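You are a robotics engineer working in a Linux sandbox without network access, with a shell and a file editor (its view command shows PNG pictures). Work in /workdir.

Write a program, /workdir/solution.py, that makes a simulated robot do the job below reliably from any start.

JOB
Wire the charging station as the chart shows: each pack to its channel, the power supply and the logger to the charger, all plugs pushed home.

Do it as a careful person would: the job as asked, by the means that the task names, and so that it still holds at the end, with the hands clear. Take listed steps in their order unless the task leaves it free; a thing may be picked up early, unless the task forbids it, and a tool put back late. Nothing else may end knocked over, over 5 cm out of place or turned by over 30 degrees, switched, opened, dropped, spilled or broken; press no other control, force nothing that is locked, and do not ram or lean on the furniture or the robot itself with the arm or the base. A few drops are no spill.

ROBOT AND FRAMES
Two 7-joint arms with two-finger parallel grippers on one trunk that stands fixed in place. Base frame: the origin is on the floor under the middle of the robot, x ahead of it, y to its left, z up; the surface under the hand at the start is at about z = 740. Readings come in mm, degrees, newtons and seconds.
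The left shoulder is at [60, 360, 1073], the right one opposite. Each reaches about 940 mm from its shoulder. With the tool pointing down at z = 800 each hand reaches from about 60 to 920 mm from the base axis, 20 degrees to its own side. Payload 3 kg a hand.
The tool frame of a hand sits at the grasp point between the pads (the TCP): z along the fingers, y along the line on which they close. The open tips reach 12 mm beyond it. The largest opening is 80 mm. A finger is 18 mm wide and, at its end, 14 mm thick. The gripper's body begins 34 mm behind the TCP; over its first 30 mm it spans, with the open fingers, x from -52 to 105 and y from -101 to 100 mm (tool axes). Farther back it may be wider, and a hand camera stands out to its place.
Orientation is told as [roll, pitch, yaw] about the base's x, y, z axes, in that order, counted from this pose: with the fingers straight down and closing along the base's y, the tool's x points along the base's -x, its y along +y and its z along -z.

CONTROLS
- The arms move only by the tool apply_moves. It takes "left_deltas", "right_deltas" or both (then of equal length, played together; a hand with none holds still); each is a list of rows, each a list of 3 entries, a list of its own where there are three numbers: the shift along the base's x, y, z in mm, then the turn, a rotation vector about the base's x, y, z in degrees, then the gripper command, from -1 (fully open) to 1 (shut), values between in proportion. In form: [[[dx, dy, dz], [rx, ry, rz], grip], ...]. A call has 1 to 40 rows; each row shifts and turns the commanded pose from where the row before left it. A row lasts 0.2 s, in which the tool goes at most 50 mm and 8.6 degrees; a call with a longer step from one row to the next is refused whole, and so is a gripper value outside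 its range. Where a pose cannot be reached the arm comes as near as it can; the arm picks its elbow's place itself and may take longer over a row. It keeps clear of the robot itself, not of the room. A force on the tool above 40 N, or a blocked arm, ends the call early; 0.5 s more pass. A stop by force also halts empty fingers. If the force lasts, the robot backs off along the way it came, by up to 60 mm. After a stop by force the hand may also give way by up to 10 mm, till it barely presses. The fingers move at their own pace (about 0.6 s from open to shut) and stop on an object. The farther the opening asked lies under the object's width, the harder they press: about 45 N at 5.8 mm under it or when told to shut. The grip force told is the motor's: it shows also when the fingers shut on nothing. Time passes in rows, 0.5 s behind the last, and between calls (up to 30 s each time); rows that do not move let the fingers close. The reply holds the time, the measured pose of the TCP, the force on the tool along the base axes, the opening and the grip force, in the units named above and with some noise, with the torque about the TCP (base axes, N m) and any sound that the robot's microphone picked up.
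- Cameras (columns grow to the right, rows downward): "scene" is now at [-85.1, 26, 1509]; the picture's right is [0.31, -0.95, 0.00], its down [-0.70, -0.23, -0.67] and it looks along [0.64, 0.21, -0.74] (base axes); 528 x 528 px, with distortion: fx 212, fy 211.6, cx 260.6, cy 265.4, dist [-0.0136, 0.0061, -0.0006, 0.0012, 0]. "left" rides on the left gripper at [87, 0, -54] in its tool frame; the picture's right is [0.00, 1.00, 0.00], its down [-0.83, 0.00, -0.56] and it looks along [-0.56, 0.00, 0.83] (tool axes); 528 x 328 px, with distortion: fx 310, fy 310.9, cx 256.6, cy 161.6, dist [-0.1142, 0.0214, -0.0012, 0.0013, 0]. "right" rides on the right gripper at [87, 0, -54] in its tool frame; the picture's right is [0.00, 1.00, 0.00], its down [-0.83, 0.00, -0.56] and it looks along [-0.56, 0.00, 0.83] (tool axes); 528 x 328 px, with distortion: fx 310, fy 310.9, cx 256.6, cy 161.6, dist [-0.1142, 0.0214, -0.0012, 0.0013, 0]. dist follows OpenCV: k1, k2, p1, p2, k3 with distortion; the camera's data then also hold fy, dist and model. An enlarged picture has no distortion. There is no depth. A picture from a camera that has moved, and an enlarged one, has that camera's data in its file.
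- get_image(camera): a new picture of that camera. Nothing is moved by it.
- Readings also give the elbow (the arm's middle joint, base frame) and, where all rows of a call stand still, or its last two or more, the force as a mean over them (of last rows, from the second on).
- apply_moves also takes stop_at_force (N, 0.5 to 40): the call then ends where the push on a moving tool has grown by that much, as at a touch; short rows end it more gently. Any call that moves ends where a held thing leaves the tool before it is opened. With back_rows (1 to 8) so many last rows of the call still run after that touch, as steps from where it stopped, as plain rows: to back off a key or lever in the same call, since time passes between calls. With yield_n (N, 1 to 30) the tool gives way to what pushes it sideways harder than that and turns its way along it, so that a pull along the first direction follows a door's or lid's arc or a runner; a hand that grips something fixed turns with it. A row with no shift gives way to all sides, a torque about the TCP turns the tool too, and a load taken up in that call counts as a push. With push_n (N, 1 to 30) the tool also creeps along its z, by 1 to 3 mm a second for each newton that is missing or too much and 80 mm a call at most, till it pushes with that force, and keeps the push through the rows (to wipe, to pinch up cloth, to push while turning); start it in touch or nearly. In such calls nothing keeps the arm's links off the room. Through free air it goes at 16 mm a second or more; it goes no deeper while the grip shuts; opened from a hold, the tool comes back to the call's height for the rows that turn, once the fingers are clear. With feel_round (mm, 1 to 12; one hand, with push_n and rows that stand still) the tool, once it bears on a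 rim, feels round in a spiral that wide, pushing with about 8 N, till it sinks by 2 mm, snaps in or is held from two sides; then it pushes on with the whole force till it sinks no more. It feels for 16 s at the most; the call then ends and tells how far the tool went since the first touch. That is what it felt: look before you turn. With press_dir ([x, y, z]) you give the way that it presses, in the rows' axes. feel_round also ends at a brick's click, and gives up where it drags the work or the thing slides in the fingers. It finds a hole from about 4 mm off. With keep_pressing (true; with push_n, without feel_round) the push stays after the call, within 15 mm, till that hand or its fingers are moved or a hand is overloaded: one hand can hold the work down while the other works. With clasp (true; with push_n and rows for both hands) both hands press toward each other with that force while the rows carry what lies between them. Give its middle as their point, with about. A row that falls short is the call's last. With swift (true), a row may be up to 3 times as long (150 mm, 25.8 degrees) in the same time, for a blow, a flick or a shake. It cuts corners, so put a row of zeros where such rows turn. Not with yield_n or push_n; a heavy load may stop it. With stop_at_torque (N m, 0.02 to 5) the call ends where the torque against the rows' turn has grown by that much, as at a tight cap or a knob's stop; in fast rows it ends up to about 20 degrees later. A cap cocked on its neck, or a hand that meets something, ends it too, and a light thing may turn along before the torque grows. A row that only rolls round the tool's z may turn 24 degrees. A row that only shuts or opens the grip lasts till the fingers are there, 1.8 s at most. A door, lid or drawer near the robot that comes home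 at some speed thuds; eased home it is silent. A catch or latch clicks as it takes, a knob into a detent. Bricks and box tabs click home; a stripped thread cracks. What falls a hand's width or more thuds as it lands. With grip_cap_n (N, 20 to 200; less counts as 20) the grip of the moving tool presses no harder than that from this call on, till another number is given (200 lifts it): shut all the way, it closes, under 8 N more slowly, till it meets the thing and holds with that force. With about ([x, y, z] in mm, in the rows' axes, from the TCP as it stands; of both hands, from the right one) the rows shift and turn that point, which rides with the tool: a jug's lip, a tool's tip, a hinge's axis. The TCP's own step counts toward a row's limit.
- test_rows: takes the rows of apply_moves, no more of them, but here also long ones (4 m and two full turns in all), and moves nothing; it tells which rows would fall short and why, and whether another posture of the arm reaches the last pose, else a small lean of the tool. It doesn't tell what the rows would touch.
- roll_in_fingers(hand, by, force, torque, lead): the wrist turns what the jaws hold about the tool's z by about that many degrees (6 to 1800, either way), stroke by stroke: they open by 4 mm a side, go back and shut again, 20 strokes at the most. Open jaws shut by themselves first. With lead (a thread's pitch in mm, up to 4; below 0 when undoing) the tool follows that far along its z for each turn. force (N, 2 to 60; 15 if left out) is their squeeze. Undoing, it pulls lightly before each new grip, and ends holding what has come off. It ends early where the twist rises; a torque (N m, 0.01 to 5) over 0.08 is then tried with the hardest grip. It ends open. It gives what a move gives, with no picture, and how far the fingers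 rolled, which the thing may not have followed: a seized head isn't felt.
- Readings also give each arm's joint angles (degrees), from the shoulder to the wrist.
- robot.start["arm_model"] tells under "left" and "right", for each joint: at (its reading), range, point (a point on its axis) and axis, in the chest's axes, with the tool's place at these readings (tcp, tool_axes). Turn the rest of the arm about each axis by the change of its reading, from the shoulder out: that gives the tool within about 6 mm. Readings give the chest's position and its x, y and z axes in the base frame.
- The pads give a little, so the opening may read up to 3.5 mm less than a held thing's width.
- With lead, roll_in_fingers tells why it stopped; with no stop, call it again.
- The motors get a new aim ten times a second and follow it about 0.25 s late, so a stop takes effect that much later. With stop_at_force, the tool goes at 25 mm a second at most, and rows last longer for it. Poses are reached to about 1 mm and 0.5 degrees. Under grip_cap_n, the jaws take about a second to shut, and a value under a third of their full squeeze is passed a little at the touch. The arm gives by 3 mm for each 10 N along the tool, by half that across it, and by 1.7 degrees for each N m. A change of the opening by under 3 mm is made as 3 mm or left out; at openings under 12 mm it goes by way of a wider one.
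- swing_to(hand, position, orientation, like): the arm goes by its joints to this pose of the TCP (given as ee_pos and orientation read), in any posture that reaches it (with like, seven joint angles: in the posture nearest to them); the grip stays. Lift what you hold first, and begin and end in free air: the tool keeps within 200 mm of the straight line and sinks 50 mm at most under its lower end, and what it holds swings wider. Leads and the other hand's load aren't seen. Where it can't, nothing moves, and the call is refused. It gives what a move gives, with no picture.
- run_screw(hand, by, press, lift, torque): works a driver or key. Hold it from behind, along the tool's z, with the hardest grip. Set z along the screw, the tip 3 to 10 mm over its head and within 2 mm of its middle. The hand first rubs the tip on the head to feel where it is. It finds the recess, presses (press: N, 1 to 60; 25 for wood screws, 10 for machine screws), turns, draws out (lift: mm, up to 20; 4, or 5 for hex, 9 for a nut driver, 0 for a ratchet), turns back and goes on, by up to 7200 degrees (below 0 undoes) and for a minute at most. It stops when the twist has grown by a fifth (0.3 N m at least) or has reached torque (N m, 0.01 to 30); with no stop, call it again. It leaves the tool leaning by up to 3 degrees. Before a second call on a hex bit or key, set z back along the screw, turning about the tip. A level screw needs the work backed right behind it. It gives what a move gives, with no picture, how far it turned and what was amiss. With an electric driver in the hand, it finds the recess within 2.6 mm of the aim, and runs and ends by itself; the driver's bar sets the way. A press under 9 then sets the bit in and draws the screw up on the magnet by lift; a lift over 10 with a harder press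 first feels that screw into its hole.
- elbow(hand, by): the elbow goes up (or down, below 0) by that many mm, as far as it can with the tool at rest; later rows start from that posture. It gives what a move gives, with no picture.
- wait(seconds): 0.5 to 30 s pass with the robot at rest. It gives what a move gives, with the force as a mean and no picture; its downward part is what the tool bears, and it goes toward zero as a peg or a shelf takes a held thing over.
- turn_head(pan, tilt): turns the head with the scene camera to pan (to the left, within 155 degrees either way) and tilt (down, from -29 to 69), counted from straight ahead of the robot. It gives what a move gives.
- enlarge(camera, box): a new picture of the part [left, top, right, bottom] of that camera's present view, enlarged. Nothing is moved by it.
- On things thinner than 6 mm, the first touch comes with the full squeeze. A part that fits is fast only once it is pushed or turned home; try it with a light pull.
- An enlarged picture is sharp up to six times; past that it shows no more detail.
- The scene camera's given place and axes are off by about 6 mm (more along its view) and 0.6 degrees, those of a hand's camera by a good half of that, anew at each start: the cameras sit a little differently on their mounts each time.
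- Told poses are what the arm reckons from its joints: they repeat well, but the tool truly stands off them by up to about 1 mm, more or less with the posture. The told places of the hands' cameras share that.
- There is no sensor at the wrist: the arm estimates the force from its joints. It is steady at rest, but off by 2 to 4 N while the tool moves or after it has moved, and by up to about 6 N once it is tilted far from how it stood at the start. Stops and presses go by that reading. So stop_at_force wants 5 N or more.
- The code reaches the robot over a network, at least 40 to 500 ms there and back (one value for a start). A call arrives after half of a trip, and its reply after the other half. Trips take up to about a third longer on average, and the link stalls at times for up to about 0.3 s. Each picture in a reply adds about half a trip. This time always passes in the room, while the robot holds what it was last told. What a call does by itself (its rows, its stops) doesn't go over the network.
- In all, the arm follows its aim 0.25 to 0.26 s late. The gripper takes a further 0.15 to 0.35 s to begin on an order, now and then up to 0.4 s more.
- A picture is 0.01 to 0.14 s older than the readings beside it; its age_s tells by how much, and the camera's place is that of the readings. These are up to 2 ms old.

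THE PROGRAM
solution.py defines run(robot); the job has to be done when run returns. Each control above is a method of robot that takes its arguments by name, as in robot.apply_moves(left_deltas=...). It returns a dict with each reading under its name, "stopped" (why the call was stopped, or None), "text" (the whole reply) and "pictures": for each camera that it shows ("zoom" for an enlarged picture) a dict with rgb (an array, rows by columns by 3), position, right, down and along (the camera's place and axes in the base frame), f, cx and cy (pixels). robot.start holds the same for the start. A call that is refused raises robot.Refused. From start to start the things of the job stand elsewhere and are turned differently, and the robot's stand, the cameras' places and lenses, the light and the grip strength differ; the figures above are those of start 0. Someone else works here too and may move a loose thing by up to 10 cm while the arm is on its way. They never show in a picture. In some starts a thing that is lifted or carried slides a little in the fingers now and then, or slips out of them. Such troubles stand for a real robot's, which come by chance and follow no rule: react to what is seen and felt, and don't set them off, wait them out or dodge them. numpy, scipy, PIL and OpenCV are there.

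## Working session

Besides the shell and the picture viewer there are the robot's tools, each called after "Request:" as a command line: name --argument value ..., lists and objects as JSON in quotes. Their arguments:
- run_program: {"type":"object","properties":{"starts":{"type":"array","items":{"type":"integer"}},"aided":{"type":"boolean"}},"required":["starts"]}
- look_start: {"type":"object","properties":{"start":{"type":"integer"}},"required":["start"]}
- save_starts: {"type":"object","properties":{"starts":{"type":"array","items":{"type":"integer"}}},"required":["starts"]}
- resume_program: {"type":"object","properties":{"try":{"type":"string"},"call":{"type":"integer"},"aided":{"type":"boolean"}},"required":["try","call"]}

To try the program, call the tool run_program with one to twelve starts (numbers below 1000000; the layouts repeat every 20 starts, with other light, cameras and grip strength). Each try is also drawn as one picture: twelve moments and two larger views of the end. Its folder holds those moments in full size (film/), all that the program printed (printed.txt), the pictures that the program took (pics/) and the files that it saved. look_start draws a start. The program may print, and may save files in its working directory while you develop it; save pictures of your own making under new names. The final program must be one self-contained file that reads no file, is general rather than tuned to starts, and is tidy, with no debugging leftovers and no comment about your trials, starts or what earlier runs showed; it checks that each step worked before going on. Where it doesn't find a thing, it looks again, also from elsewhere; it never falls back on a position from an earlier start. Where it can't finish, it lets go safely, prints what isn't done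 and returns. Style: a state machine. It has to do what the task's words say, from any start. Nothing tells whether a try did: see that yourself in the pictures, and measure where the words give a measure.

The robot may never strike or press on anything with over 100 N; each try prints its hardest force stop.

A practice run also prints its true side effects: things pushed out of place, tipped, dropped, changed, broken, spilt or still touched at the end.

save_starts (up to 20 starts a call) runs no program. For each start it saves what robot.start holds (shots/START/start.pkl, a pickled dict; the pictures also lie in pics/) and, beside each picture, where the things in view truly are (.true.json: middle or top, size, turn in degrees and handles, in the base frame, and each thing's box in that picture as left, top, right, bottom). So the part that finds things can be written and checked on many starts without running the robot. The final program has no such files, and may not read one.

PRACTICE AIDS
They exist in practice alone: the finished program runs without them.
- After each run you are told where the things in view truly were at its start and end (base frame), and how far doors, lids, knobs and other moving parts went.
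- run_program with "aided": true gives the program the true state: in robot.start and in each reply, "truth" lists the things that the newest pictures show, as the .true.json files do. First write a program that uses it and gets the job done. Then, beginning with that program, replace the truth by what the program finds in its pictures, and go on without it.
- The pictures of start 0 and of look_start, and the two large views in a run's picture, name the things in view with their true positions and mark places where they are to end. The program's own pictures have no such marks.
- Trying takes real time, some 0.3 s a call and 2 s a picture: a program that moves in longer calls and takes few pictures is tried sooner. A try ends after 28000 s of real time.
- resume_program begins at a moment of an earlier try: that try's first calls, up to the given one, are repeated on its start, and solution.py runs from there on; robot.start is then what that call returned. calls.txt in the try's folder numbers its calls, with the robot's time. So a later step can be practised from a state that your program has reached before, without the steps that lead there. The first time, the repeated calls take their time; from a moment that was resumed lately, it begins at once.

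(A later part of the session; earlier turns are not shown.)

```bash
cd /workdir && wc -l src/* && cat src/g_job.py
```

```text
   208 src/a_geometry.py
   148 src/b_station.py
   299 src/c_leads.py
   244 src/d_model.py
   453 src/e_plan.py
   126 src/f_robot.py
   497 src/g_job.py
  1975 total
# --------------------------------------------------------------------------
# The job
# --------------------------------------------------------------------------
class State(enum.Enum):
    FIND_STATION = enum.auto()
    READ_CHART = enum.auto()
    SURVEY = enum.auto()
    CHOOSE = enum.auto()
    CALIBRATE = enum.auto()
    APPROACH = enum.auto()
    TAKE = enum.auto()
    GAUGE = enum.auto()
    INSERT = enum.auto()
    RELEASE = enum.auto()
    LAY_DOWN = enum.auto()
    PINCH = enum.auto()
    PULL = enum.auto()
    DRAG = enum.auto()
    PRESS = enum.auto()
    UNPLUG = enum.auto()
    RECOVER = enum.auto()
    FINISH = enum.auto()
    DONE = enum.auto()


class Job:
    """The state machine: each state has a method of its name that returns the next state."""
    MOST_STEPS = 900
    TABLE_MAP = ((-380, 20), (-480, 450), 1.0)
    HEAD_POSES = ((20, 45), (-15, 45), (55, 45), (20, 25), (-50, 45), (20, 62))

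    def __init__(self, robot):
        self.link = Link(robot)
        self.arms = [Arm(self.link, side) for side in PARKING]
        self.frame = self.mount = self.scene = self.pack_colours = self.table = self.grasp = None
        self.partner = {}       # for each socket, the one that it is to be joined to
        self.plugs = [Plug(kind) for kind in sorted(SOCKET_KIND, reverse=True)]
        for first, second in zip(self.plugs[::2], self.plugs[1::2]):
            join(first, second)
        self.head_poses = iter(self.HEAD_POSES)
        self.pops = 0           # plugs heard to come out and not yet found
        self.fruitless_looks = 0
        self.setbacks_in_a_row = 0

    def run(self):
        state = State.FIND_STATION
        for step in itertools.count():
            if state is State.DONE:
                return
            if step > self.MOST_STEPS and state is State.CHOOSE or self.setbacks_in_a_row > 2 * MOST_TRIES:
                state = State.FINISH
            try:
                state = getattr(self, state.name.lower())()
            except Setback as setback:
                print(f'{state.name}: {setback}')
                self.setbacks_in_a_row += 1
                state = State.RECOVER

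    # ---- getting to know the place ----

    def find_station(self):
        for arm in self.arms:
            arm.park()
        self.scene = self.link.picture('scene')
        frame, scores = search_station(self.scene, grid(range(400, 1050, 14), range(-600, 700, 14), range(-12, 13, 4)), [(3, 3, 0.8)])
        if scores.max(1).min() > 0.25:
            self.frame, self.mount = frame, None
            views = self.scene_tiles()
            for view in views:
                frame, _ = search_station(view, np.r_[frame.pos[:2], frame.yaw] + grid(*[range(-30, 31, 3)] * 2, [0]), [])
            self.frame, self.mount, sightings = fit_station(views, frame, HEAD_MOUNT_SPREAD)
            self.pack_colours = read_packs([view.seen_from(self.frame, self.mount) for view in views])
            if len({k for _, k, _ in sightings}) >= 8 and self.pack_colours:
                for arm in self.arms:
                    arm.frame = self.frame
                return State.READ_CHART
        return self.look_elsewhere('the station')

    def read_chart(self):
        """Take the wiring from the chart, once two pictures of it agree."""
        scene = self.scene.seen_from(self.frame, self.mount)
        readings = []
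        for radius in (270, 310, 240, 350):
            view = self.link.picture('scene', scene.box_round(np.mean(CHART_CORNERS, 0), radius))
            colours = read_chart(view.seen_from(self.frame, self.mount))
            readings.append(colours)
            if colours and readings.count(colours) == 2:
                packs = [PACKS[self.pack_colours.index(colour)] for colour in colours]
                for device, port in [*zip(packs, CHANNELS), (SUPPLY, DC_IN), (LOGGER, LOG)]:
                    self.partner.update({device: port, port: device})
                print('The chart gives channels 1 to 4 to:', ', '.join(colours))
                return State.CALIBRATE
        return self.look_elsewhere('the chart')

    def look_elsewhere(self, missing):
        pan, tilt = next(self.head_poses, (None, None))
        if pan is None:
            print(f'Could not make out {missing}.')
            return State.FINISH
        self.link.call('turn_head', pan=pan, tilt=tilt)
        return State.FIND_STATION

    def scene_tiles(self):
        scene = self.scene.seen_from(self.frame, self.mount)
        return [self.link.picture('scene', scene.box_round(np.array([-150.0, y, 0]), 255)) for y in (200, -200)]

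    def sight_pads(self, arm, outward):
        """The corners of a hand's pads in its own camera, at several openings and over changing ground."""
        sightings = []
        for n, (y, opening) in enumerate(zip((230, 205, 180, 140, 110, 270, 300, 330), itertools.cycle((64, 20, 42)))):
            arm.opening = opening
            arm.move(Pose([-200, outward * y, 75], turn()))
            width = arm.grip(opening)
            view = self.link.picture(arm.side, [84, 216, 444, 328])
            corners = [find_pad(view.seen_from(arm.told_pose), side, width) for side in (-1, 1)]
            sightings += [(view, arm.told_pose, *corner) for corner in corners if corner]
            pads = agreeing_pads(sightings)
            if pads and n >= 2:
                return pads
        raise Setback('the finger pads were not found')

    def calibrate(self):
        """Find where the hand's camera sits, from its own finger pads, and where the sockets are for this arm."""
        arm = self.grasp.arm if self.grasp else next(arm for arm in self.arms if arm.mount is None)
        outward = 1 if arm.side == 'left' else -1
        pads = self.sight_pads(arm, outward)
        frame, mount, _ = fit_station([], arm.frame, HAND_MOUNT_SPREAD, pads)
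        arm.opening = 80
        views = []
        for x, y, z in ((-70, 195, 100), (-42, 250, 82), (-42, 90, 82), (-42, -70, 82), (-42, -230, 82)):
            pose = Pose([x, outward * y, z], turn(0, -TILT))
            if arm.reach(pose) < 5:
                break
            arm.move(pose)
            views.append(self.link.picture(arm.side))
            if len(views) == 1:
                around = np.r_[frame.pos[:2], frame.yaw] + grid(range(-45, 46, 3), range(-45, 46, 3), [0])
                arm.frame, _ = search_station(views[0].seen_from(BASE, mount), around, [(0.75, 0.75, 0)])
        frame, mount, sightings = fit_station(views, arm.frame, HAND_MOUNT_SPREAD, pads)
        if len(sightings) < 2 * len(views) + 1 or norm(frame.pos - self.frame.pos) > 50:
            arm.frame = self.frame
            raise Setback('the sockets were not found')
        arm.frame, arm.mount = frame, mount
        if self.grasp:
            return State.APPROACH
        arm.park()
        return State.SURVEY if all(arm.mount for arm in self.arms) else State.CALIBRATE

    # ---- deciding ----

    def survey(self):
        """Look the table over: with the head's camera, or from a hand if that showed nothing to do."""
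        for arm in self.arms:
            arm.park()
        viewpoint = self.fruitless_looks % 4
        if viewpoint < 2:
            self.table = TableMap([view.seen_from(self.frame, self.mount) for view in self.scene_tiles()], *self.TABLE_MAP)
        else:
            arm = self.arms[viewpoint - 2]
            arm.move(Pose([-220, 130 if arm.side == 'left' else -130, 300], turn(0, 10)))
            self.table = TableMap([arm.look()], *self.TABLE_MAP, bulky=self.table.bulky)
            arm.park()
        for kind in PLUG_SIZE:
            match_plugs(self.table, [plug for plug in self.plugs if plug.kind == kind])
        sort_layers(self.table, self.plugs)
        raise_cords(self.table, self.plugs)
        pops = self.link.heard('pop')
        self.pops += pops
        for plug in self.plugs:
            plug.firm = plug.socket is not None and (not self.pops or plug.firm and not pops)
        return State.CHOOSE

    def choose(self):
        """Pick the next plug: one that may have come out, a misplaced one, a loose one, or one to press once more."""
        seated = [plug for plug in self.plugs if plug.socket is not None]
        doubtful = [plug for plug in seated if not plug.firm and len(plug.tries) < 3]
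        wrong = misplaced(self.plugs, self.partner)
        unpressed = [plug for plug in seated if not plug.pressed and len(plug.tries) < 3]
        if doubtful:
            self.grasp = self.seated_grasp(max(doubtful, key=lambda plug: plug.doubt), Way.PRESS)
        elif wrong:
            self.grasp = self.seated_grasp(min(wrong, key=lambda plug: len(plug.tries) - (plug.socket in CHANNELS)), Way.UNPLUG)
        elif len(seated) < len(self.plugs):
            self.pops *= not all(plug.firm for plug in seated)
            self.grasp = plan_next(self.table, self.plugs, self.partner, self.arms)
        elif unpressed:
            self.grasp = self.seated_grasp(max(unpressed, key=lambda plug: plug.socket), Way.PRESS)
        else:
            return State.FINISH
        if self.grasp is None:
            self.fruitless_looks += 1
            return State.SURVEY if self.fruitless_looks < 5 else State.FINISH
        self.fruitless_looks = 0
        self.grasp.plug.tries.append(self.grasp)
        for arm in self.arms:
            if arm is not self.grasp.arm:
                arm.park()
        return State.APPROACH if self.grasp.arm.mount else State.CALIBRATE

    def seated_grasp(self, plug, way):
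        pose = plug.pose @ Pose([-11, 0, 6], turn(0, -TILT))
        neighbour = np.sort(abs(SOCKET_Y - SOCKET_Y[plug.socket]))[1]
        grasp = Grasp(plug, way, 0, pose, min(neighbour - FINGER, PLUG_SIZE[plug.kind][3] + 18))
        grasp.arm = max(self.arms, key=lambda arm: min(arm.reach(pose), 40) + (not arm.parked))
        return grasp

    # ---- taking a plug ----

    def approach(self):
        """Hover over the plug and see, from two sides, how it lies now."""
        grasp, arm, plug = self.grasp, self.grasp.arm, self.grasp.plug
        arm.opening = grasp.opening
        hover = grasp.pose.shifted([0, 0, HOVER_Z - grasp.pose.pos[2]])
        if plug.socket is not None:
            arm.move(arm.above(HOVER_Z), hover)
            return State.PRESS if grasp.way is Way.PRESS else State.UNPLUG
        x, y, _ = grasp.pose.pos
        area = (x - 65, x + 65), (y - 65, y + 65), 0.4
        maps = []
        if grasp.way is not Way.PULL:
            asides = [Pose(hover.pos + [-back, 0, 10], turn(grasp.pose.yaw + angle, -8)) for back in (0, 20) for angle in (-42, 42)]
            arm.play(arm.rows([max(asides, key=lambda pose: min(arm.reach(pose), 20) - 0.1 * abs(pose.yaw))], 45))
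            maps.append(TableMap([arm.look()], *area))
        arm.move(arm.above(HOVER_Z), hover)
        maps.append(TableMap([arm.look()], *area))
        if grasp.way is Way.PULL:
            shift = maps[0].centre_on_cord(plug.kind, grasp.pose.shifted(-grasp.across * grasp.pose.axes[:, 1]))
            if shift is None:
                raise Setback(f'the cord of the {plug.kind} plug is not where it was')
            grasp.pose = grasp.pose.shifted(shift)
            return State.PINCH
        pose = locate_plug(maps, plug.kind, plug.pose, self.table.camera.pos - plug.pose.pos)
        if pose is None:
            raise Setback(f'the {plug.kind} plug is not where it was')
        grasp.follow(pose)
        return State.DRAG if grasp.way is Way.DRAG else State.TAKE

    def part_cords(self, level):
        """Come down to a level beside the grasp with shut fingers, and push the raised cords out of the way."""
        grasp, arm = self.grasp, self.grasp.arm
        low = with_tips_at(grasp.pose, level)
        entry = low.shifted(grasp.entry)
        arm.grip(0)
        if arm.feel(entry.shifted([0, 0, HOVER_Z - 10 - low.pos[2]]), entry, entry, low, force=8):
            raise Setback('the fingers did not get down between the cords')
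        arm.grip(grasp.opening)

    def check_down(self):
        """Note that a lead was touched, and make sure that the fingers got down to it."""
        grasp, plug = self.grasp, self.grasp.plug
        for other in self.plugs:
            other.pressed = False
        plug.handled = plug.mate.handled = True
        if grasp.arm.pose.pos[2] > grasp.pose.pos[2] + 5:
            raise Setback(f'something is in the way of the {plug.kind} plug')

    def shut_on(self, least, most):
        """Shut the fingers, and make sure that they hold one thing of such a width."""
        self.check_down()
        if not least < self.grasp.arm.grip(0) < most + 1.2:
            raise Setback(f'the fingers did not get a clean hold of the {self.grasp.plug.kind} lead')

    def take(self):
        grasp, arm, plug = self.grasp, self.grasp.arm, self.grasp.plug
        if grasp.entry is not None:
            self.part_cords(plug.sweep_z)
        over = grasp.pose.shifted([0, 0, min(arm.pose.pos[2] - grasp.pose.pos[2], 45)])
        if arm.feel(over, *(grasp.pose.shifted([0, 0, z]) for z in (4, 3, 2, 1, 0)), force=8):
            arm.play(arm.rows([arm.pose.shifted([0, 0, 0.8])], 1))
        grasp.hold = grasp.hold.shifted((grasp.pose.pos - arm.pose.pos)[2] * grasp.pose.axes[2])
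        self.shut_on(4.5 if grasp.crowded else 1, PLUG_SIZE[plug.kind][3])
        if grasp.slide is not None:
            self.draw(arm.pose.shifted(grasp.slide + [0, 0, 4]))
        return State.GAUGE if grasp.way is Way.PLUG_IN and self.holds_squarely() else State.LAY_DOWN

    def draw(self, end):
        """Draw what the hand holds along the table, gently; ease off where a cord of a seated plug comes taut."""
        arm = self.grasp.arm
        arm.play(arm.rows([arm.pose.shifted([0, 0, 3])], 2))
        start = arm.above(end.pos[2])
        if arm.feel(start, end, force=6, step=1.6):
            back = start.pos - arm.pose.pos
            arm.play(arm.rows([arm.pose.shifted(back * 18 / max(norm(back), 18))], 5))

    def check_hold(self):
        if self.grasp.arm.reading('width') < 1:
            raise Setback(f'the {self.grasp.plug.kind} plug slipped out')

    def holds_squarely(self):
        return -2.6 < self.grasp.arm.reading('width') - PLUG_SIZE[self.grasp.plug.kind][3] < 0.6

    def carry(self, pose):
        """Lift the plug, clear of the station, and bring the hand to a pose; along the sockets if a cord may be caught."""
        arm = self.grasp.arm
        lifted = arm.above(CARRY_Z)
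        path = [arm.above(CARRY_Z - 20), lifted.shifted([min(SLACK_X - lifted.pos[0], 0), 0, 0])]
        if self.grasp.crowded:
            self.grasp.crowded = False
            detour = [Pose([SLACK_X - 10, y, HOVER_Z], turn(pose.yaw)) for y in (lifted.pos[1], pose.pos[1])]
            path += [point for point in detour if arm.reach(point) > 0]
        arm.move(*path, pose, step=22)
        self.check_hold()

    # ---- plugging it in ----

    def gauge(self):
        """See how the plug sits in the fingers. Black and white show best against the bare table."""
        grasp, arm, plug = self.grasp, self.grasp.arm, self.grasp.plug
        if plug.kind == 'yellow':
            self.carry(Pose([SLACK_X, SOCKET_Y[plug.goal], CARRY_Z], turn(0, -grasp.hold.pitch)))
        else:
            self.carry(Pose([-125, np.clip(SOCKET_Y[plug.goal], -240, 240), CARRY_Z], turn()))
        view = self.link.picture(arm.side, [185, 208, 335, 328]).seen_from(arm.told_pose, arm.mount)
        grasp.hold, outline = gauge_plug(view, plug.kind, grasp.hold)
        finger_gap = PLUG_SIZE[plug.kind][1] - grasp.hold.inverse()([9, 0, -FINGER_TIP])[0]
        fit = (outline > LEAST_OUTLINE[plug.kind] and self.holds_squarely() and finger_gap > 1
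               and 4 < grasp.hold.pitch < 35 and arm.reach(self.seat_pose()) > 0)
        return State.INSERT if fit else State.LAY_DOWN

    def seat_pose(self):
        """The hand's pose when the plug that it holds is home."""
        hold, plug = self.grasp.hold, self.grasp.plug
        tilt = np.clip(hold.pitch, 10, 30)
        seat = seated_pose(plug.goal)
        nose = [PLUG_SIZE[plug.kind][2] - 2, 0, 0]
        return Pose(seat(nose) - turn(0, -tilt) @ hold(nose), turn(0, -tilt))

    def insert(self):
        arm, plug = self.grasp.arm, self.grasp.plug
        seat = self.seat_pose()
        _, shoulder, tip, _ = PLUG_SIZE[plug.kind]
        before = seat.shifted([shoulder - tip - 5, 0, 0])
        arm.move(before.shifted([-20, 0, 16]), before.shifted([-8, 0, 0]), before, step=14)
        self.check_hold()
        if self.push_home(seat):
            return State.RELEASE
        arm.move(arm.pose.shifted([-18, 0, 0]), step=4)
        self.grasp.misses += 1
        return State.GAUGE if self.grasp.misses < 2 else State.LAY_DOWN

    def push_home(self, seat):
        """Push straight; if the plug bears on the rim, feel for the hole. True once it has snapped in."""
        arm = self.grasp.arm
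        self.link.heard('snap')
        arm.feel(seat.shifted([-6, 0, 0]), seat.shifted([20, 0, 0]), force=24, step=1.3)
        if self.link.heard('snap'):
            return True
        self.check_hold()
        if arm.pose.pos[0] < seat.pos[0] - 4.5:
            arm.play(arm.rows([], 1) * 10, push_n=28, press_dir=arm.frame.axes[:, 0].tolist(), feel_round=4)
            if self.link.heard('snap'):
                return True
        self.check_hold()
        if arm.pose.pos[0] > seat.pos[0] - 6:
            arm.feel(arm.pose.shifted([30, 0, 0]), force=32, step=1.0)
        return self.link.heard('snap')

    def release(self):
        arm, plug = self.grasp.arm, self.grasp.plug
        arm.grip(PLUG_SIZE[plug.kind][3] + 8)
        plug.socket, plug.pose, plug.tries = plug.goal, seated_pose(plug.goal), []
        only_pressed, plug.firm, plug.pressed = plug.firm, True, True
        self.setbacks_in_a_row = 0
        arm.move(arm.pose.shifted([-2, 0, 25]), arm.above(HOVER_Z).shifted([-4, 0, 0]))
        return State.CHOOSE if only_pressed and not all(other.pressed for other in self.plugs) else State.SURVEY

    def straddle(self):
        """Lower the open fingers round a seated plug. It may sit askew, so that a finger lands on it."""
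        grasp, arm = self.grasp, self.grasp.arm
        for across in (0, 3, -3):
            pose = grasp.pose.shifted([0, across, 0])
            arm.move(pose.shifted([0, 0, 19]), step=12)
            arm.feel(pose, force=6, step=2.5)
            if arm.pose.pos[2] < pose.pos[2] + 2:
                return
            arm.move(arm.above(pose.pos[2] + 19), step=12)
        raise Setback(f'the fingers did not get round the seated {grasp.plug.kind} plug')

    def press(self):
        """Push a plug home once more. One that may have come out has to snap in to be trusted."""
        arm, plug = self.grasp.arm, self.grasp.plug
        self.straddle()
        arm.grip(0)
        if self.holds_squarely():
            self.link.heard('snap')
            arm.feel(arm.pose.shifted([24, 0, 0]), force=20, step=1.5)
            if plug.firm or self.link.heard('snap'):
                self.pops = max(self.pops - (not plug.firm), 0)
                return State.RELEASE
            self.pops += self.link.heard('pop')
            seat = arm.pose
            arm.move(seat.shifted([-8, 0, 0]), step=2)
            was_home = self.link.heard('pop')
            if was_home and self.push_home(seat):
                return State.RELEASE
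            self.pops += was_home
        elif arm.reading('width') > 6:
            raise Setback(f'the fingers did not get a clean hold of a {plug.kind} plug')
        self.pops = max(self.pops + self.link.heard('pop') - 1, 0)
        plug.socket, plug.firm, plug.handled = None, False, True
        if not self.holds_squarely():
            raise Setback(f'a {plug.kind} plug has come out')
        return State.GAUGE

    def unplug(self):
        arm, plug = self.grasp.arm, self.grasp.plug
        self.straddle()
        self.shut_on(4.5, PLUG_SIZE[plug.kind][3])
        self.pops += self.link.heard('pop')
        arm.move(arm.pose.shifted([-22, 0, 0]), step=2)
        self.link.heard('pop')
        plug.socket, plug.firm = None, False
        return State.LAY_DOWN

    # ---- making a plug easier to take ----

    def lay_down(self):
        """Lay the plug down in the open. One that is held on its side is tipped out of the fingers, to roll over."""
        grasp, arm, plug = self.grasp, self.grasp.arm, self.grasp.plug
        if grasp.end is None:
            plug.pose = arm.pose @ grasp.hold
            _, spot = find_spot(Obstacles(self.table, self.plugs, plug), plug, arm, self.arms)
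            grasp.end = Pose(spot, np.eye(3)) @ grasp.hold.inverse()
        end = Pose(grasp.end.pos, turn(grasp.end.yaw, np.clip(grasp.end.pitch, -24, 10)))
        end = end.shifted([0, 0, max(tip_drop(end.pitch) - end.pos[2], 0) + 1.5])
        self.carry(end.shifted([0, 0, CARRY_Z - end.pos[2]]))
        width = arm.reading('width')
        if plug.kind != 'black' and abs(width - PLUG_HEIGHT) < 1.6:
            arm.feel(Pose([*end.pos[:2], 42], turn(end.yaw, 0, 30 * (-1) ** len(plug.tries))), force=8)
            arm.grip(width + 24)
        else:
            arm.feel(end, force=8)
            arm.grip(width + 10)
        plug.pose = Pose([*end(grasp.hold.pos)[:2], PLUG_HEIGHT / 2], turn((end @ grasp.hold).yaw))
        return State.SURVEY

    def pinch(self):
        """Take the cord behind a plug."""
        grasp, arm = self.grasp, self.grasp.arm
        low = grasp.pose.shifted([0, 0, 5])
        if grasp.entry is not None:
            self.part_cords(SWEEP_Z)
        arm.feel(low.shifted([0, 0, min(arm.pose.pos[2] - low.pos[2], 40)]), low, force=8)
        arm.feel(grasp.pose.shifted([0, 0, -5]), force=6, step=1)
        self.shut_on(1, 4 * CORD_RADIUS)
        return State.PULL

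    def pull(self):
        grasp, arm, plug = self.grasp, self.grasp.arm, self.grasp.plug
        self.draw(grasp.end.shifted([0, 0, 8]))
        plug.pose = plug.pose.shifted((arm.pose.pos - grasp.pose.pos) * [1, 1, 0])
        arm.grip(32)
        return State.SURVEY

    def drag(self):
        grasp, arm, plug = self.grasp, self.grasp.arm, self.grasp.plug
        if grasp.entry is not None:
            self.part_cords(plug.sweep_z)
        else:
            arm.feel(grasp.pose.shifted([0, 0, 5]), force=8)
        arm.feel(grasp.pose.shifted([0, 0, -8]), force=6, step=1)
        self.check_down()
        start = arm.pose
        arm.play(arm.rows([start.shifted(grasp.slide)], 2.5), push_n=7, press_dir=[0, 0, -1])
        plug.pose = plug.pose.shifted((arm.pose.pos - start.pos) * [0.8, 0.8, 0])
        return State.SURVEY

    # ---- trouble, and the end ----

    def let_go(self):
        """Set down whatever a hand holds, open it and bring both hands clear."""
        for arm in self.arms:
            if arm.opening == 0 and arm.reading('width') > 1 and arm.pose.pos[2] > 25:
                back = arm.pose.shifted([min(-60 - arm.pose.pos[0], 0), 0, 0])
                arm.feel(back, force=15)
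                arm.feel(arm.pose.shifted([0, 0, 19 - arm.pose.pos[2]]), force=8)
            if arm.opening == 0:
                arm.grip(max(arm.reading('width') + 10, 24))
            arm.park()

    def recover(self):
        self.let_go()
        return State.SURVEY if self.partner else State.FIND_STATION

    def finish(self):
        try:
            self.let_go()
        except Setback as setback:
            print(f'The hands could not be parked: {setback}')
        home = {plug.socket for plug in set(self.plugs) - set(misplaced(self.plugs, self.partner)) if plug.firm}
        empty = [SOCKET_NAMES[k] for k in range(len(SOCKET_Y)) if k not in home]
        print('Not done: the right plug is not home in ' + ', '.join(empty) if empty else 'All twelve plugs are home.')
        return State.DONE


def run(robot):
    Job(robot).run()
```

```bash
cd /workdir && cat src/f_robot.py && cat src/a_geometry.py
```

```text
# --------------------------------------------------------------------------
# The robot
# --------------------------------------------------------------------------
class Setback(Exception):
    """A step did not work out."""


class Link:
    """The robot, with its latest readings and the sounds that it has heard."""

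    def __init__(self, robot):
        self.robot, self.readings, self.sounds = robot, robot.start, []

    def call(self, control, **arguments):
        try:
            reply = getattr(self.robot, control)(**arguments)
        except self.robot.Refused as refusal:
            raise Setback(f'{control} was refused: {refusal}')
        if 'left_ee_pos' in reply:
            self.readings = reply
        self.sounds += [line for line in reply['text'].splitlines() if line.startswith('heard')]
        return reply

    def heard(self, sound):
        """How often this sound was heard since it was last asked for."""
        count = sum(line.count(sound) for line in self.sounds)
        self.sounds = [line.replace(sound, '') for line in self.sounds]
        return count

    def picture(self, camera, box=None):
        reply = self.call('enlarge', camera=camera, box=box) if box else self.call('get_image', camera=camera)
        return View(reply['pictures']['zoom' if box else camera])


class Arm:
    """One arm with its hand and camera. Poses are those of the hand in the station's frame."""

    def __init__(self, link, side):
        self.link, self.side = link, side
        self.frame = BASE                           # the station as this arm reckons it
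        self.mount = None                           # correction of its camera's place
        self.opening = 80.0

    def reading(self, name):
        return self.link.readings[f'{self.side}_{name}']

    @property
    def told_pose(self):
        return Pose(self.reading('ee_pos'), turn(*self.reading('orientation')[::-1]))

    @property
    def pose(self):
        return self.frame.inverse() @ self.told_pose

    def reach(self, pose):
        """How far this pose lies within the arm's outer and inner limits."""
        told = self.frame @ pose
        wrist = told([0, 0, 207]) - SHOULDER[self.side]
        along = wrist @ told.axes
        return min(719.4 - np.hypot(along[2], norm(along[:2]) - 88), norm(wrist[:2]) - 300)

    def rows(self, poses, step):
        rows, now, grip = [], self.told_pose, float(np.clip(1 - self.opening / 40, -1, 1))
        for pose in poses:
            goal = self.frame @ pose
            shift = goal.pos - now.pos
            spin = Rotation.from_matrix(goal.axes @ now.axes.T).as_rotvec(degrees=True)
            count = int(max(norm(shift) / step, norm(spin) / 7.5)) + 1
            rows += [[(shift / count).tolist(), (spin / count).tolist(), grip]] * count
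            now = goal
        return rows + [[[0, 0, 0], [0, 0, 0], grip]]

    def play(self, rows, **options):
        """Run rows; returns whether they were stopped."""
        for first in range(0, len(rows), 40):
            if self.link.call('apply_moves', **{f'{self.side}_deltas': rows[first:first + 40]}, **options)['stopped']:
                return True
        return False

    def move(self, *poses, step=45.0, **options):
        """Go through the poses and make sure that the last one is reached."""
        self.play(self.rows(poses, step), **options)
        miss = poses[-1].inverse() @ self.pose
        if norm(miss.pos) > 4 or Rotation.from_matrix(miss.axes).magnitude() > 0.06:
            raise Setback(f'the {self.side} hand did not get there')

    def feel(self, *poses, force, step=5.0):
        """Go through the poses until the hand touches something; returns whether it did."""
        return self.play(self.rows(poses, step), stop_at_force=force)

    def grip(self, opening):
        """Open or shut the fingers; returns the width that they come to."""
        self.opening = opening
        self.play(self.rows([], 1) * 2)
        return self.reading('width')

    def look(self, box=None):
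        return self.link.picture(self.side, box).seen_from(self.frame, self.mount)

    def above(self, z):
        pose = self.pose
        return pose.shifted([0, 0, max(z - pose.pos[2], 0)])

    def parking(self):
        return self.frame.inverse() @ Pose(PARKING[self.side], np.eye(3))

    @property
    def parked(self):
        return norm(self.told_pose.pos - PARKING[self.side]) < 15

    def park(self):
        """Get out of the head camera's sight. The hand opens and rises over the sockets, so that cords slip off it."""
        x, y, z = self.pose.pos
        if z < CARRY_Z - 10:
            self.play(self.rows([self.above(CARRY_Z - 6)], 20))
        if z < CLEAR_Z - 10:
            self.opening = max(self.opening, 50)
            self.play(self.rows([Pose([max(x, SLACK_X), y, height], turn(self.pose.yaw)) for height in (max(z, 90), CLEAR_Z)], 20))
        if not self.parked:
            self.play(self.rows([self.above(CLEAR_Z), self.parking()], 45))
        if not self.parked:
            self.move(self.parking())
        if self.reading('elbow')[2] < LOW_ELBOW:
            self.link.call('elbow', hand=self.side, by=240)


"""Wire the charging station as its chart shows.

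All planning is done in the station's frame: the origin lies on the table under
the middle of the row of sockets, x runs into the sockets, y to the left, z up.
Lengths are in mm, angles in degrees.
"""
import copy
import enum
import functools
import itertools

import cv2
import numpy as np
from scipy import ndimage
from scipy.optimize import least_squares
from scipy.spatial.transform import Rotation

# --------------------------------------------------------------------------
# Shapes of the equipment
# --------------------------------------------------------------------------
TABLE_Z = 740.0
SOCKET_Z = 32.0
SOCKET_Y = np.array([295, 225, 165, 100, 60, 20, -20, -60, -100, -165, -225, -295.0])
SOCKET_KIND = ['black', 'yellow', 'yellow', 'black', 'yellow', 'yellow',
               'yellow', 'yellow', 'white', 'yellow', 'yellow', 'white']
SOCKET_NAMES = ['the power supply', 'the outer left pack', 'the inner left pack', 'DC IN', 'channel 1', 'channel 2',
                'channel 3', 'channel 4', 'LOG', 'the inner right pack', 'the outer right pack', 'the logger']
SUPPLY, DC_IN, LOG, LOGGER = 0, 3, 8, 11
PACKS = (1, 2, 9, 10)
CHANNELS = (4, 5, 6, 7)
PACK_HUES = {'orange': 22, 'green': 125, 'blue': 215, 'purple': 272}
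HOLE = {'yellow': (15.0, 7.9), 'white': (13.4, 5.7), 'black': (6.6, 6.6)}
# Blocks of the station: front x, middle y, half width, top z.
STATION_BLOCKS = ([(-6, 0, 331, 8), (0, 0, 124, 76)]
                  + [(0, SOCKET_Y[k], 22, 55) for k in PACKS]
                  + [(0, SOCKET_Y[k], 27, 64) for k in (SUPPLY, LOGGER)])
TABLE_FRONT, TABLE_LEFT = -335.0, 398.0
# Along a plug from its middle: rear of the body, shoulder, tip; then its width.
PLUG_SIZE = {'yellow': (-17.0, 9.0, 17.0, 17.0), 'white': (-17.5, 8.5, 17.5, 17.0), 'black': (-18.0, 8.0, 18.0, 12.0)}
LEAST_OUTLINE = {'yellow': 25, 'white': 15, 'black': 5}
PLUG_HEIGHT, RELIEF = 12.0, 7.0
CORD_COLOUR = {'yellow': 'red', 'white': 'white', 'black': 'black'}
CORD_RADIUS, CORD_LENGTH = 2.0, 403.0
CHART_CORNERS = ((180, 330, 100), (180, -330, 330))

# A hand's frame sits at its grasp point: x ahead, y along the closing line, z up the fingers.
PAD_CORNER = (-9.0, 9.1, -9.45)
FINGER_TIP, FINGER = 12.0, 14.0    # reach beyond the grasp point, thickness
SHOULDER = {'left': np.array([60, 360, 1073.0]), 'right': np.array([60, -360, 1073.0])}
PARKING = {'left': (460, 570, 1030), 'right': (440, -420, 1030)}
LOW_ELBOW = 1370.0  # in the base frame: an elbow that sags further brings the joints near their limits
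HEAD_MOUNT_SPREAD, HAND_MOUNT_SPREAD = (6, 0.6), (3, 0.35)    # how far a camera sits off its told place and axes
TILT = 15.0
CARRY_Z, HOVER_Z = 62.0, 76.0
SLACK_X = -55.0    # along this line the cords of seated plugs stay slack, even if they are caught
CLEAR_Z = 200.0    # a cord that clings to a finger has slipped off at this height
SWEEP_Z = 13.3     # fingertips at this height pass over a plug that lies flat
MOST_TRIES = 30


# --------------------------------------------------------------------------
# Geometry
# --------------------------------------------------------------------------
def turn(yaw=0.0, pitch=0.0, roll=0.0):
    """Rotation by roll about x, then pitch about y, then yaw about z."""
    a, b, c = np.radians([yaw, pitch, roll])
    ca, sa, cb, sb, cc, sc = np.cos(a), np.sin(a), np.cos(b), np.sin(b), np.cos(c), np.sin(c)
    return np.array([[ca * cb, ca * sb * sc - sa * cc, ca * sb * cc + sa * sc],
                     [sa * cb, sa * sb * sc + ca * cc, sa * sb * cc - ca * sc],
                     [-sb, cb * sc, cb * cc]])


def wrap(angle):
    return (angle + 180) % 360 - 180


def norm(v):
    return np.linalg.norm(v, axis=-1)


def grid(*axes):
    return np.array(list(itertools.product(*axes)), float)


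def ramp(x, zero, one):
    return np.clip((x - zero) / (one - zero), 0, 1)


def crossings(first, second):
    """For each step of one path: 1 or -1 where it crosses another path, by the side that it comes from."""
    def cross(u, v):
        return u[..., 0] * v[..., 1] - u[..., 1] * v[..., 0]

    a, b = np.diff(first, axis=0)[:, None], np.diff(second, axis=0)
    offset, area = second[:-1] - first[:-1, None], cross(a, b) + 1e-12
    s, t = cross(offset, b) / area, cross(offset, a) / area
    return (np.sign(area) * ((s >= 0) & (s < 1) & (t >= 0) & (t < 1))).sum(1)


class Pose:
    """Place and axes of one frame in another."""

    def __init__(self, pos, axes):
        self.pos, self.axes = np.array(pos, float), axes

    def __call__(self, points):
        return np.asarray(points, float) @ self.axes.T + self.pos

    def __matmul__(self, other):
        return Pose(self(other.pos), self.axes @ other.axes)

    def inverse(self):
        return Pose(-self.pos @ self.axes, self.axes.T)

    def shifted(self, shift):
        return Pose(self.pos + shift, self.axes)

    @property
    def yaw(self):
        return np.degrees(np.arctan2(self.axes[1, 0], self.axes[0, 0]))

    @property
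    def pitch(self):
        return -np.degrees(np.arcsin(np.clip(self.axes[2, 0], -1, 1)))


BASE = Pose([0, 0, 0], np.eye(3))


def small_pose(x):
    return Pose(x[:3], Rotation.from_rotvec(np.radians(x[3:6])).as_matrix())


def level_pose(x):
    return Pose(x[:3], turn(x[3]))


def socket_place(k):
    return np.array([0.0, SOCKET_Y[k], SOCKET_Z])


def seated_pose(k):
    return Pose(socket_place(k) - [PLUG_SIZE[SOCKET_KIND[k]][1], 0, 0], np.eye(3))


def sample(image, uv):
    """Values of an image at pixel places; 0 outside it."""
    uv = np.asarray(uv)
    return ndimage.map_coordinates(image, [uv[..., 1], uv[..., 0]], order=1, cval=0.0)


class View:
    """A picture with the pose and lens of its camera."""

    def __init__(self, picture):
        self.rgb = picture['rgb']
        u, _, vt = np.linalg.svd(np.array([picture[k] for k in ('right', 'down', 'along')], float).T)
        self.camera = Pose(picture['position'], u @ vt)
        self.f = np.array([picture['f'], picture.get('fy', picture['f'])], float)
        self.centre = np.array([picture['cx'], picture['cy']], float)
        self.dist = picture.get('dist', [0.0] * 5)

    def seen_from(self, frame, mount=None):
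        """The same view told in another frame, with a correction of the camera's mount."""
        view = copy.copy(self)
        view.camera = frame.inverse() @ (self.camera @ mount if mount else self.camera)
        return view

    def project(self, points):
        c = (np.asarray(points, float) - self.camera.pos) @ self.camera.axes
        depth = np.maximum(c[..., 2], 1e-3)
        x, y = np.clip(c[..., 0] / depth, -3, 3), np.clip(c[..., 1] / depth, -3, 3)
        k1, k2, p1, p2, k3 = self.dist
        r = x * x + y * y
        gain = 1 + r * (k1 + r * (k2 + r * k3))
        return self.centre + self.f * np.stack([x * gain + 2 * p1 * x * y + p2 * (r + 2 * x * x),
                                                y * gain + p1 * (r + 2 * y * y) + 2 * p2 * x * y], -1)

    def margin(self, points):
        """Pixels from the picture's border, below 0 outside it."""
        uv = self.project(points)
        return np.minimum(uv, np.array(self.rgb.shape[1::-1]) - 1 - uv).min(-1)

    def colours(self, points):
        uv = self.project(points).astype(np.float32)
        return cv2.remap(self.rgb, uv[..., 0], uv[..., 1], cv2.INTER_CUBIC).astype(np.float32)

    def box(self, points):
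        uv = self.project(points)
        size = self.rgb.shape[1::-1]
        return [int(x) for x in (*np.clip(uv.min(0), 0, size), *np.clip(uv.max(0) + 1, 0, size))]

    def box_round(self, point, radius):
        half = radius * self.f[0] / ((point - self.camera.pos) @ self.camera.axes[:, 2])
        uv, size = self.project(point), self.rgb.shape[1::-1]
        return [int(x) for x in (*np.clip(uv - half, 0, size), *np.clip(uv + half, 0, size))]


def plane_points(origin, across, down, across_range, down_range, step):
    a, b = np.meshgrid(np.arange(*across_range, step), np.arange(*down_range, step))
    return np.asarray(origin, float) + a[..., None] * np.array(across) + b[..., None] * np.array(down)


def sub_pixel(profile, i):
    a, b, c = profile[i - 1:i + 2]
    return i + 0.5 * (a - c) / min(a - 2 * b + c, -1e-9)
```

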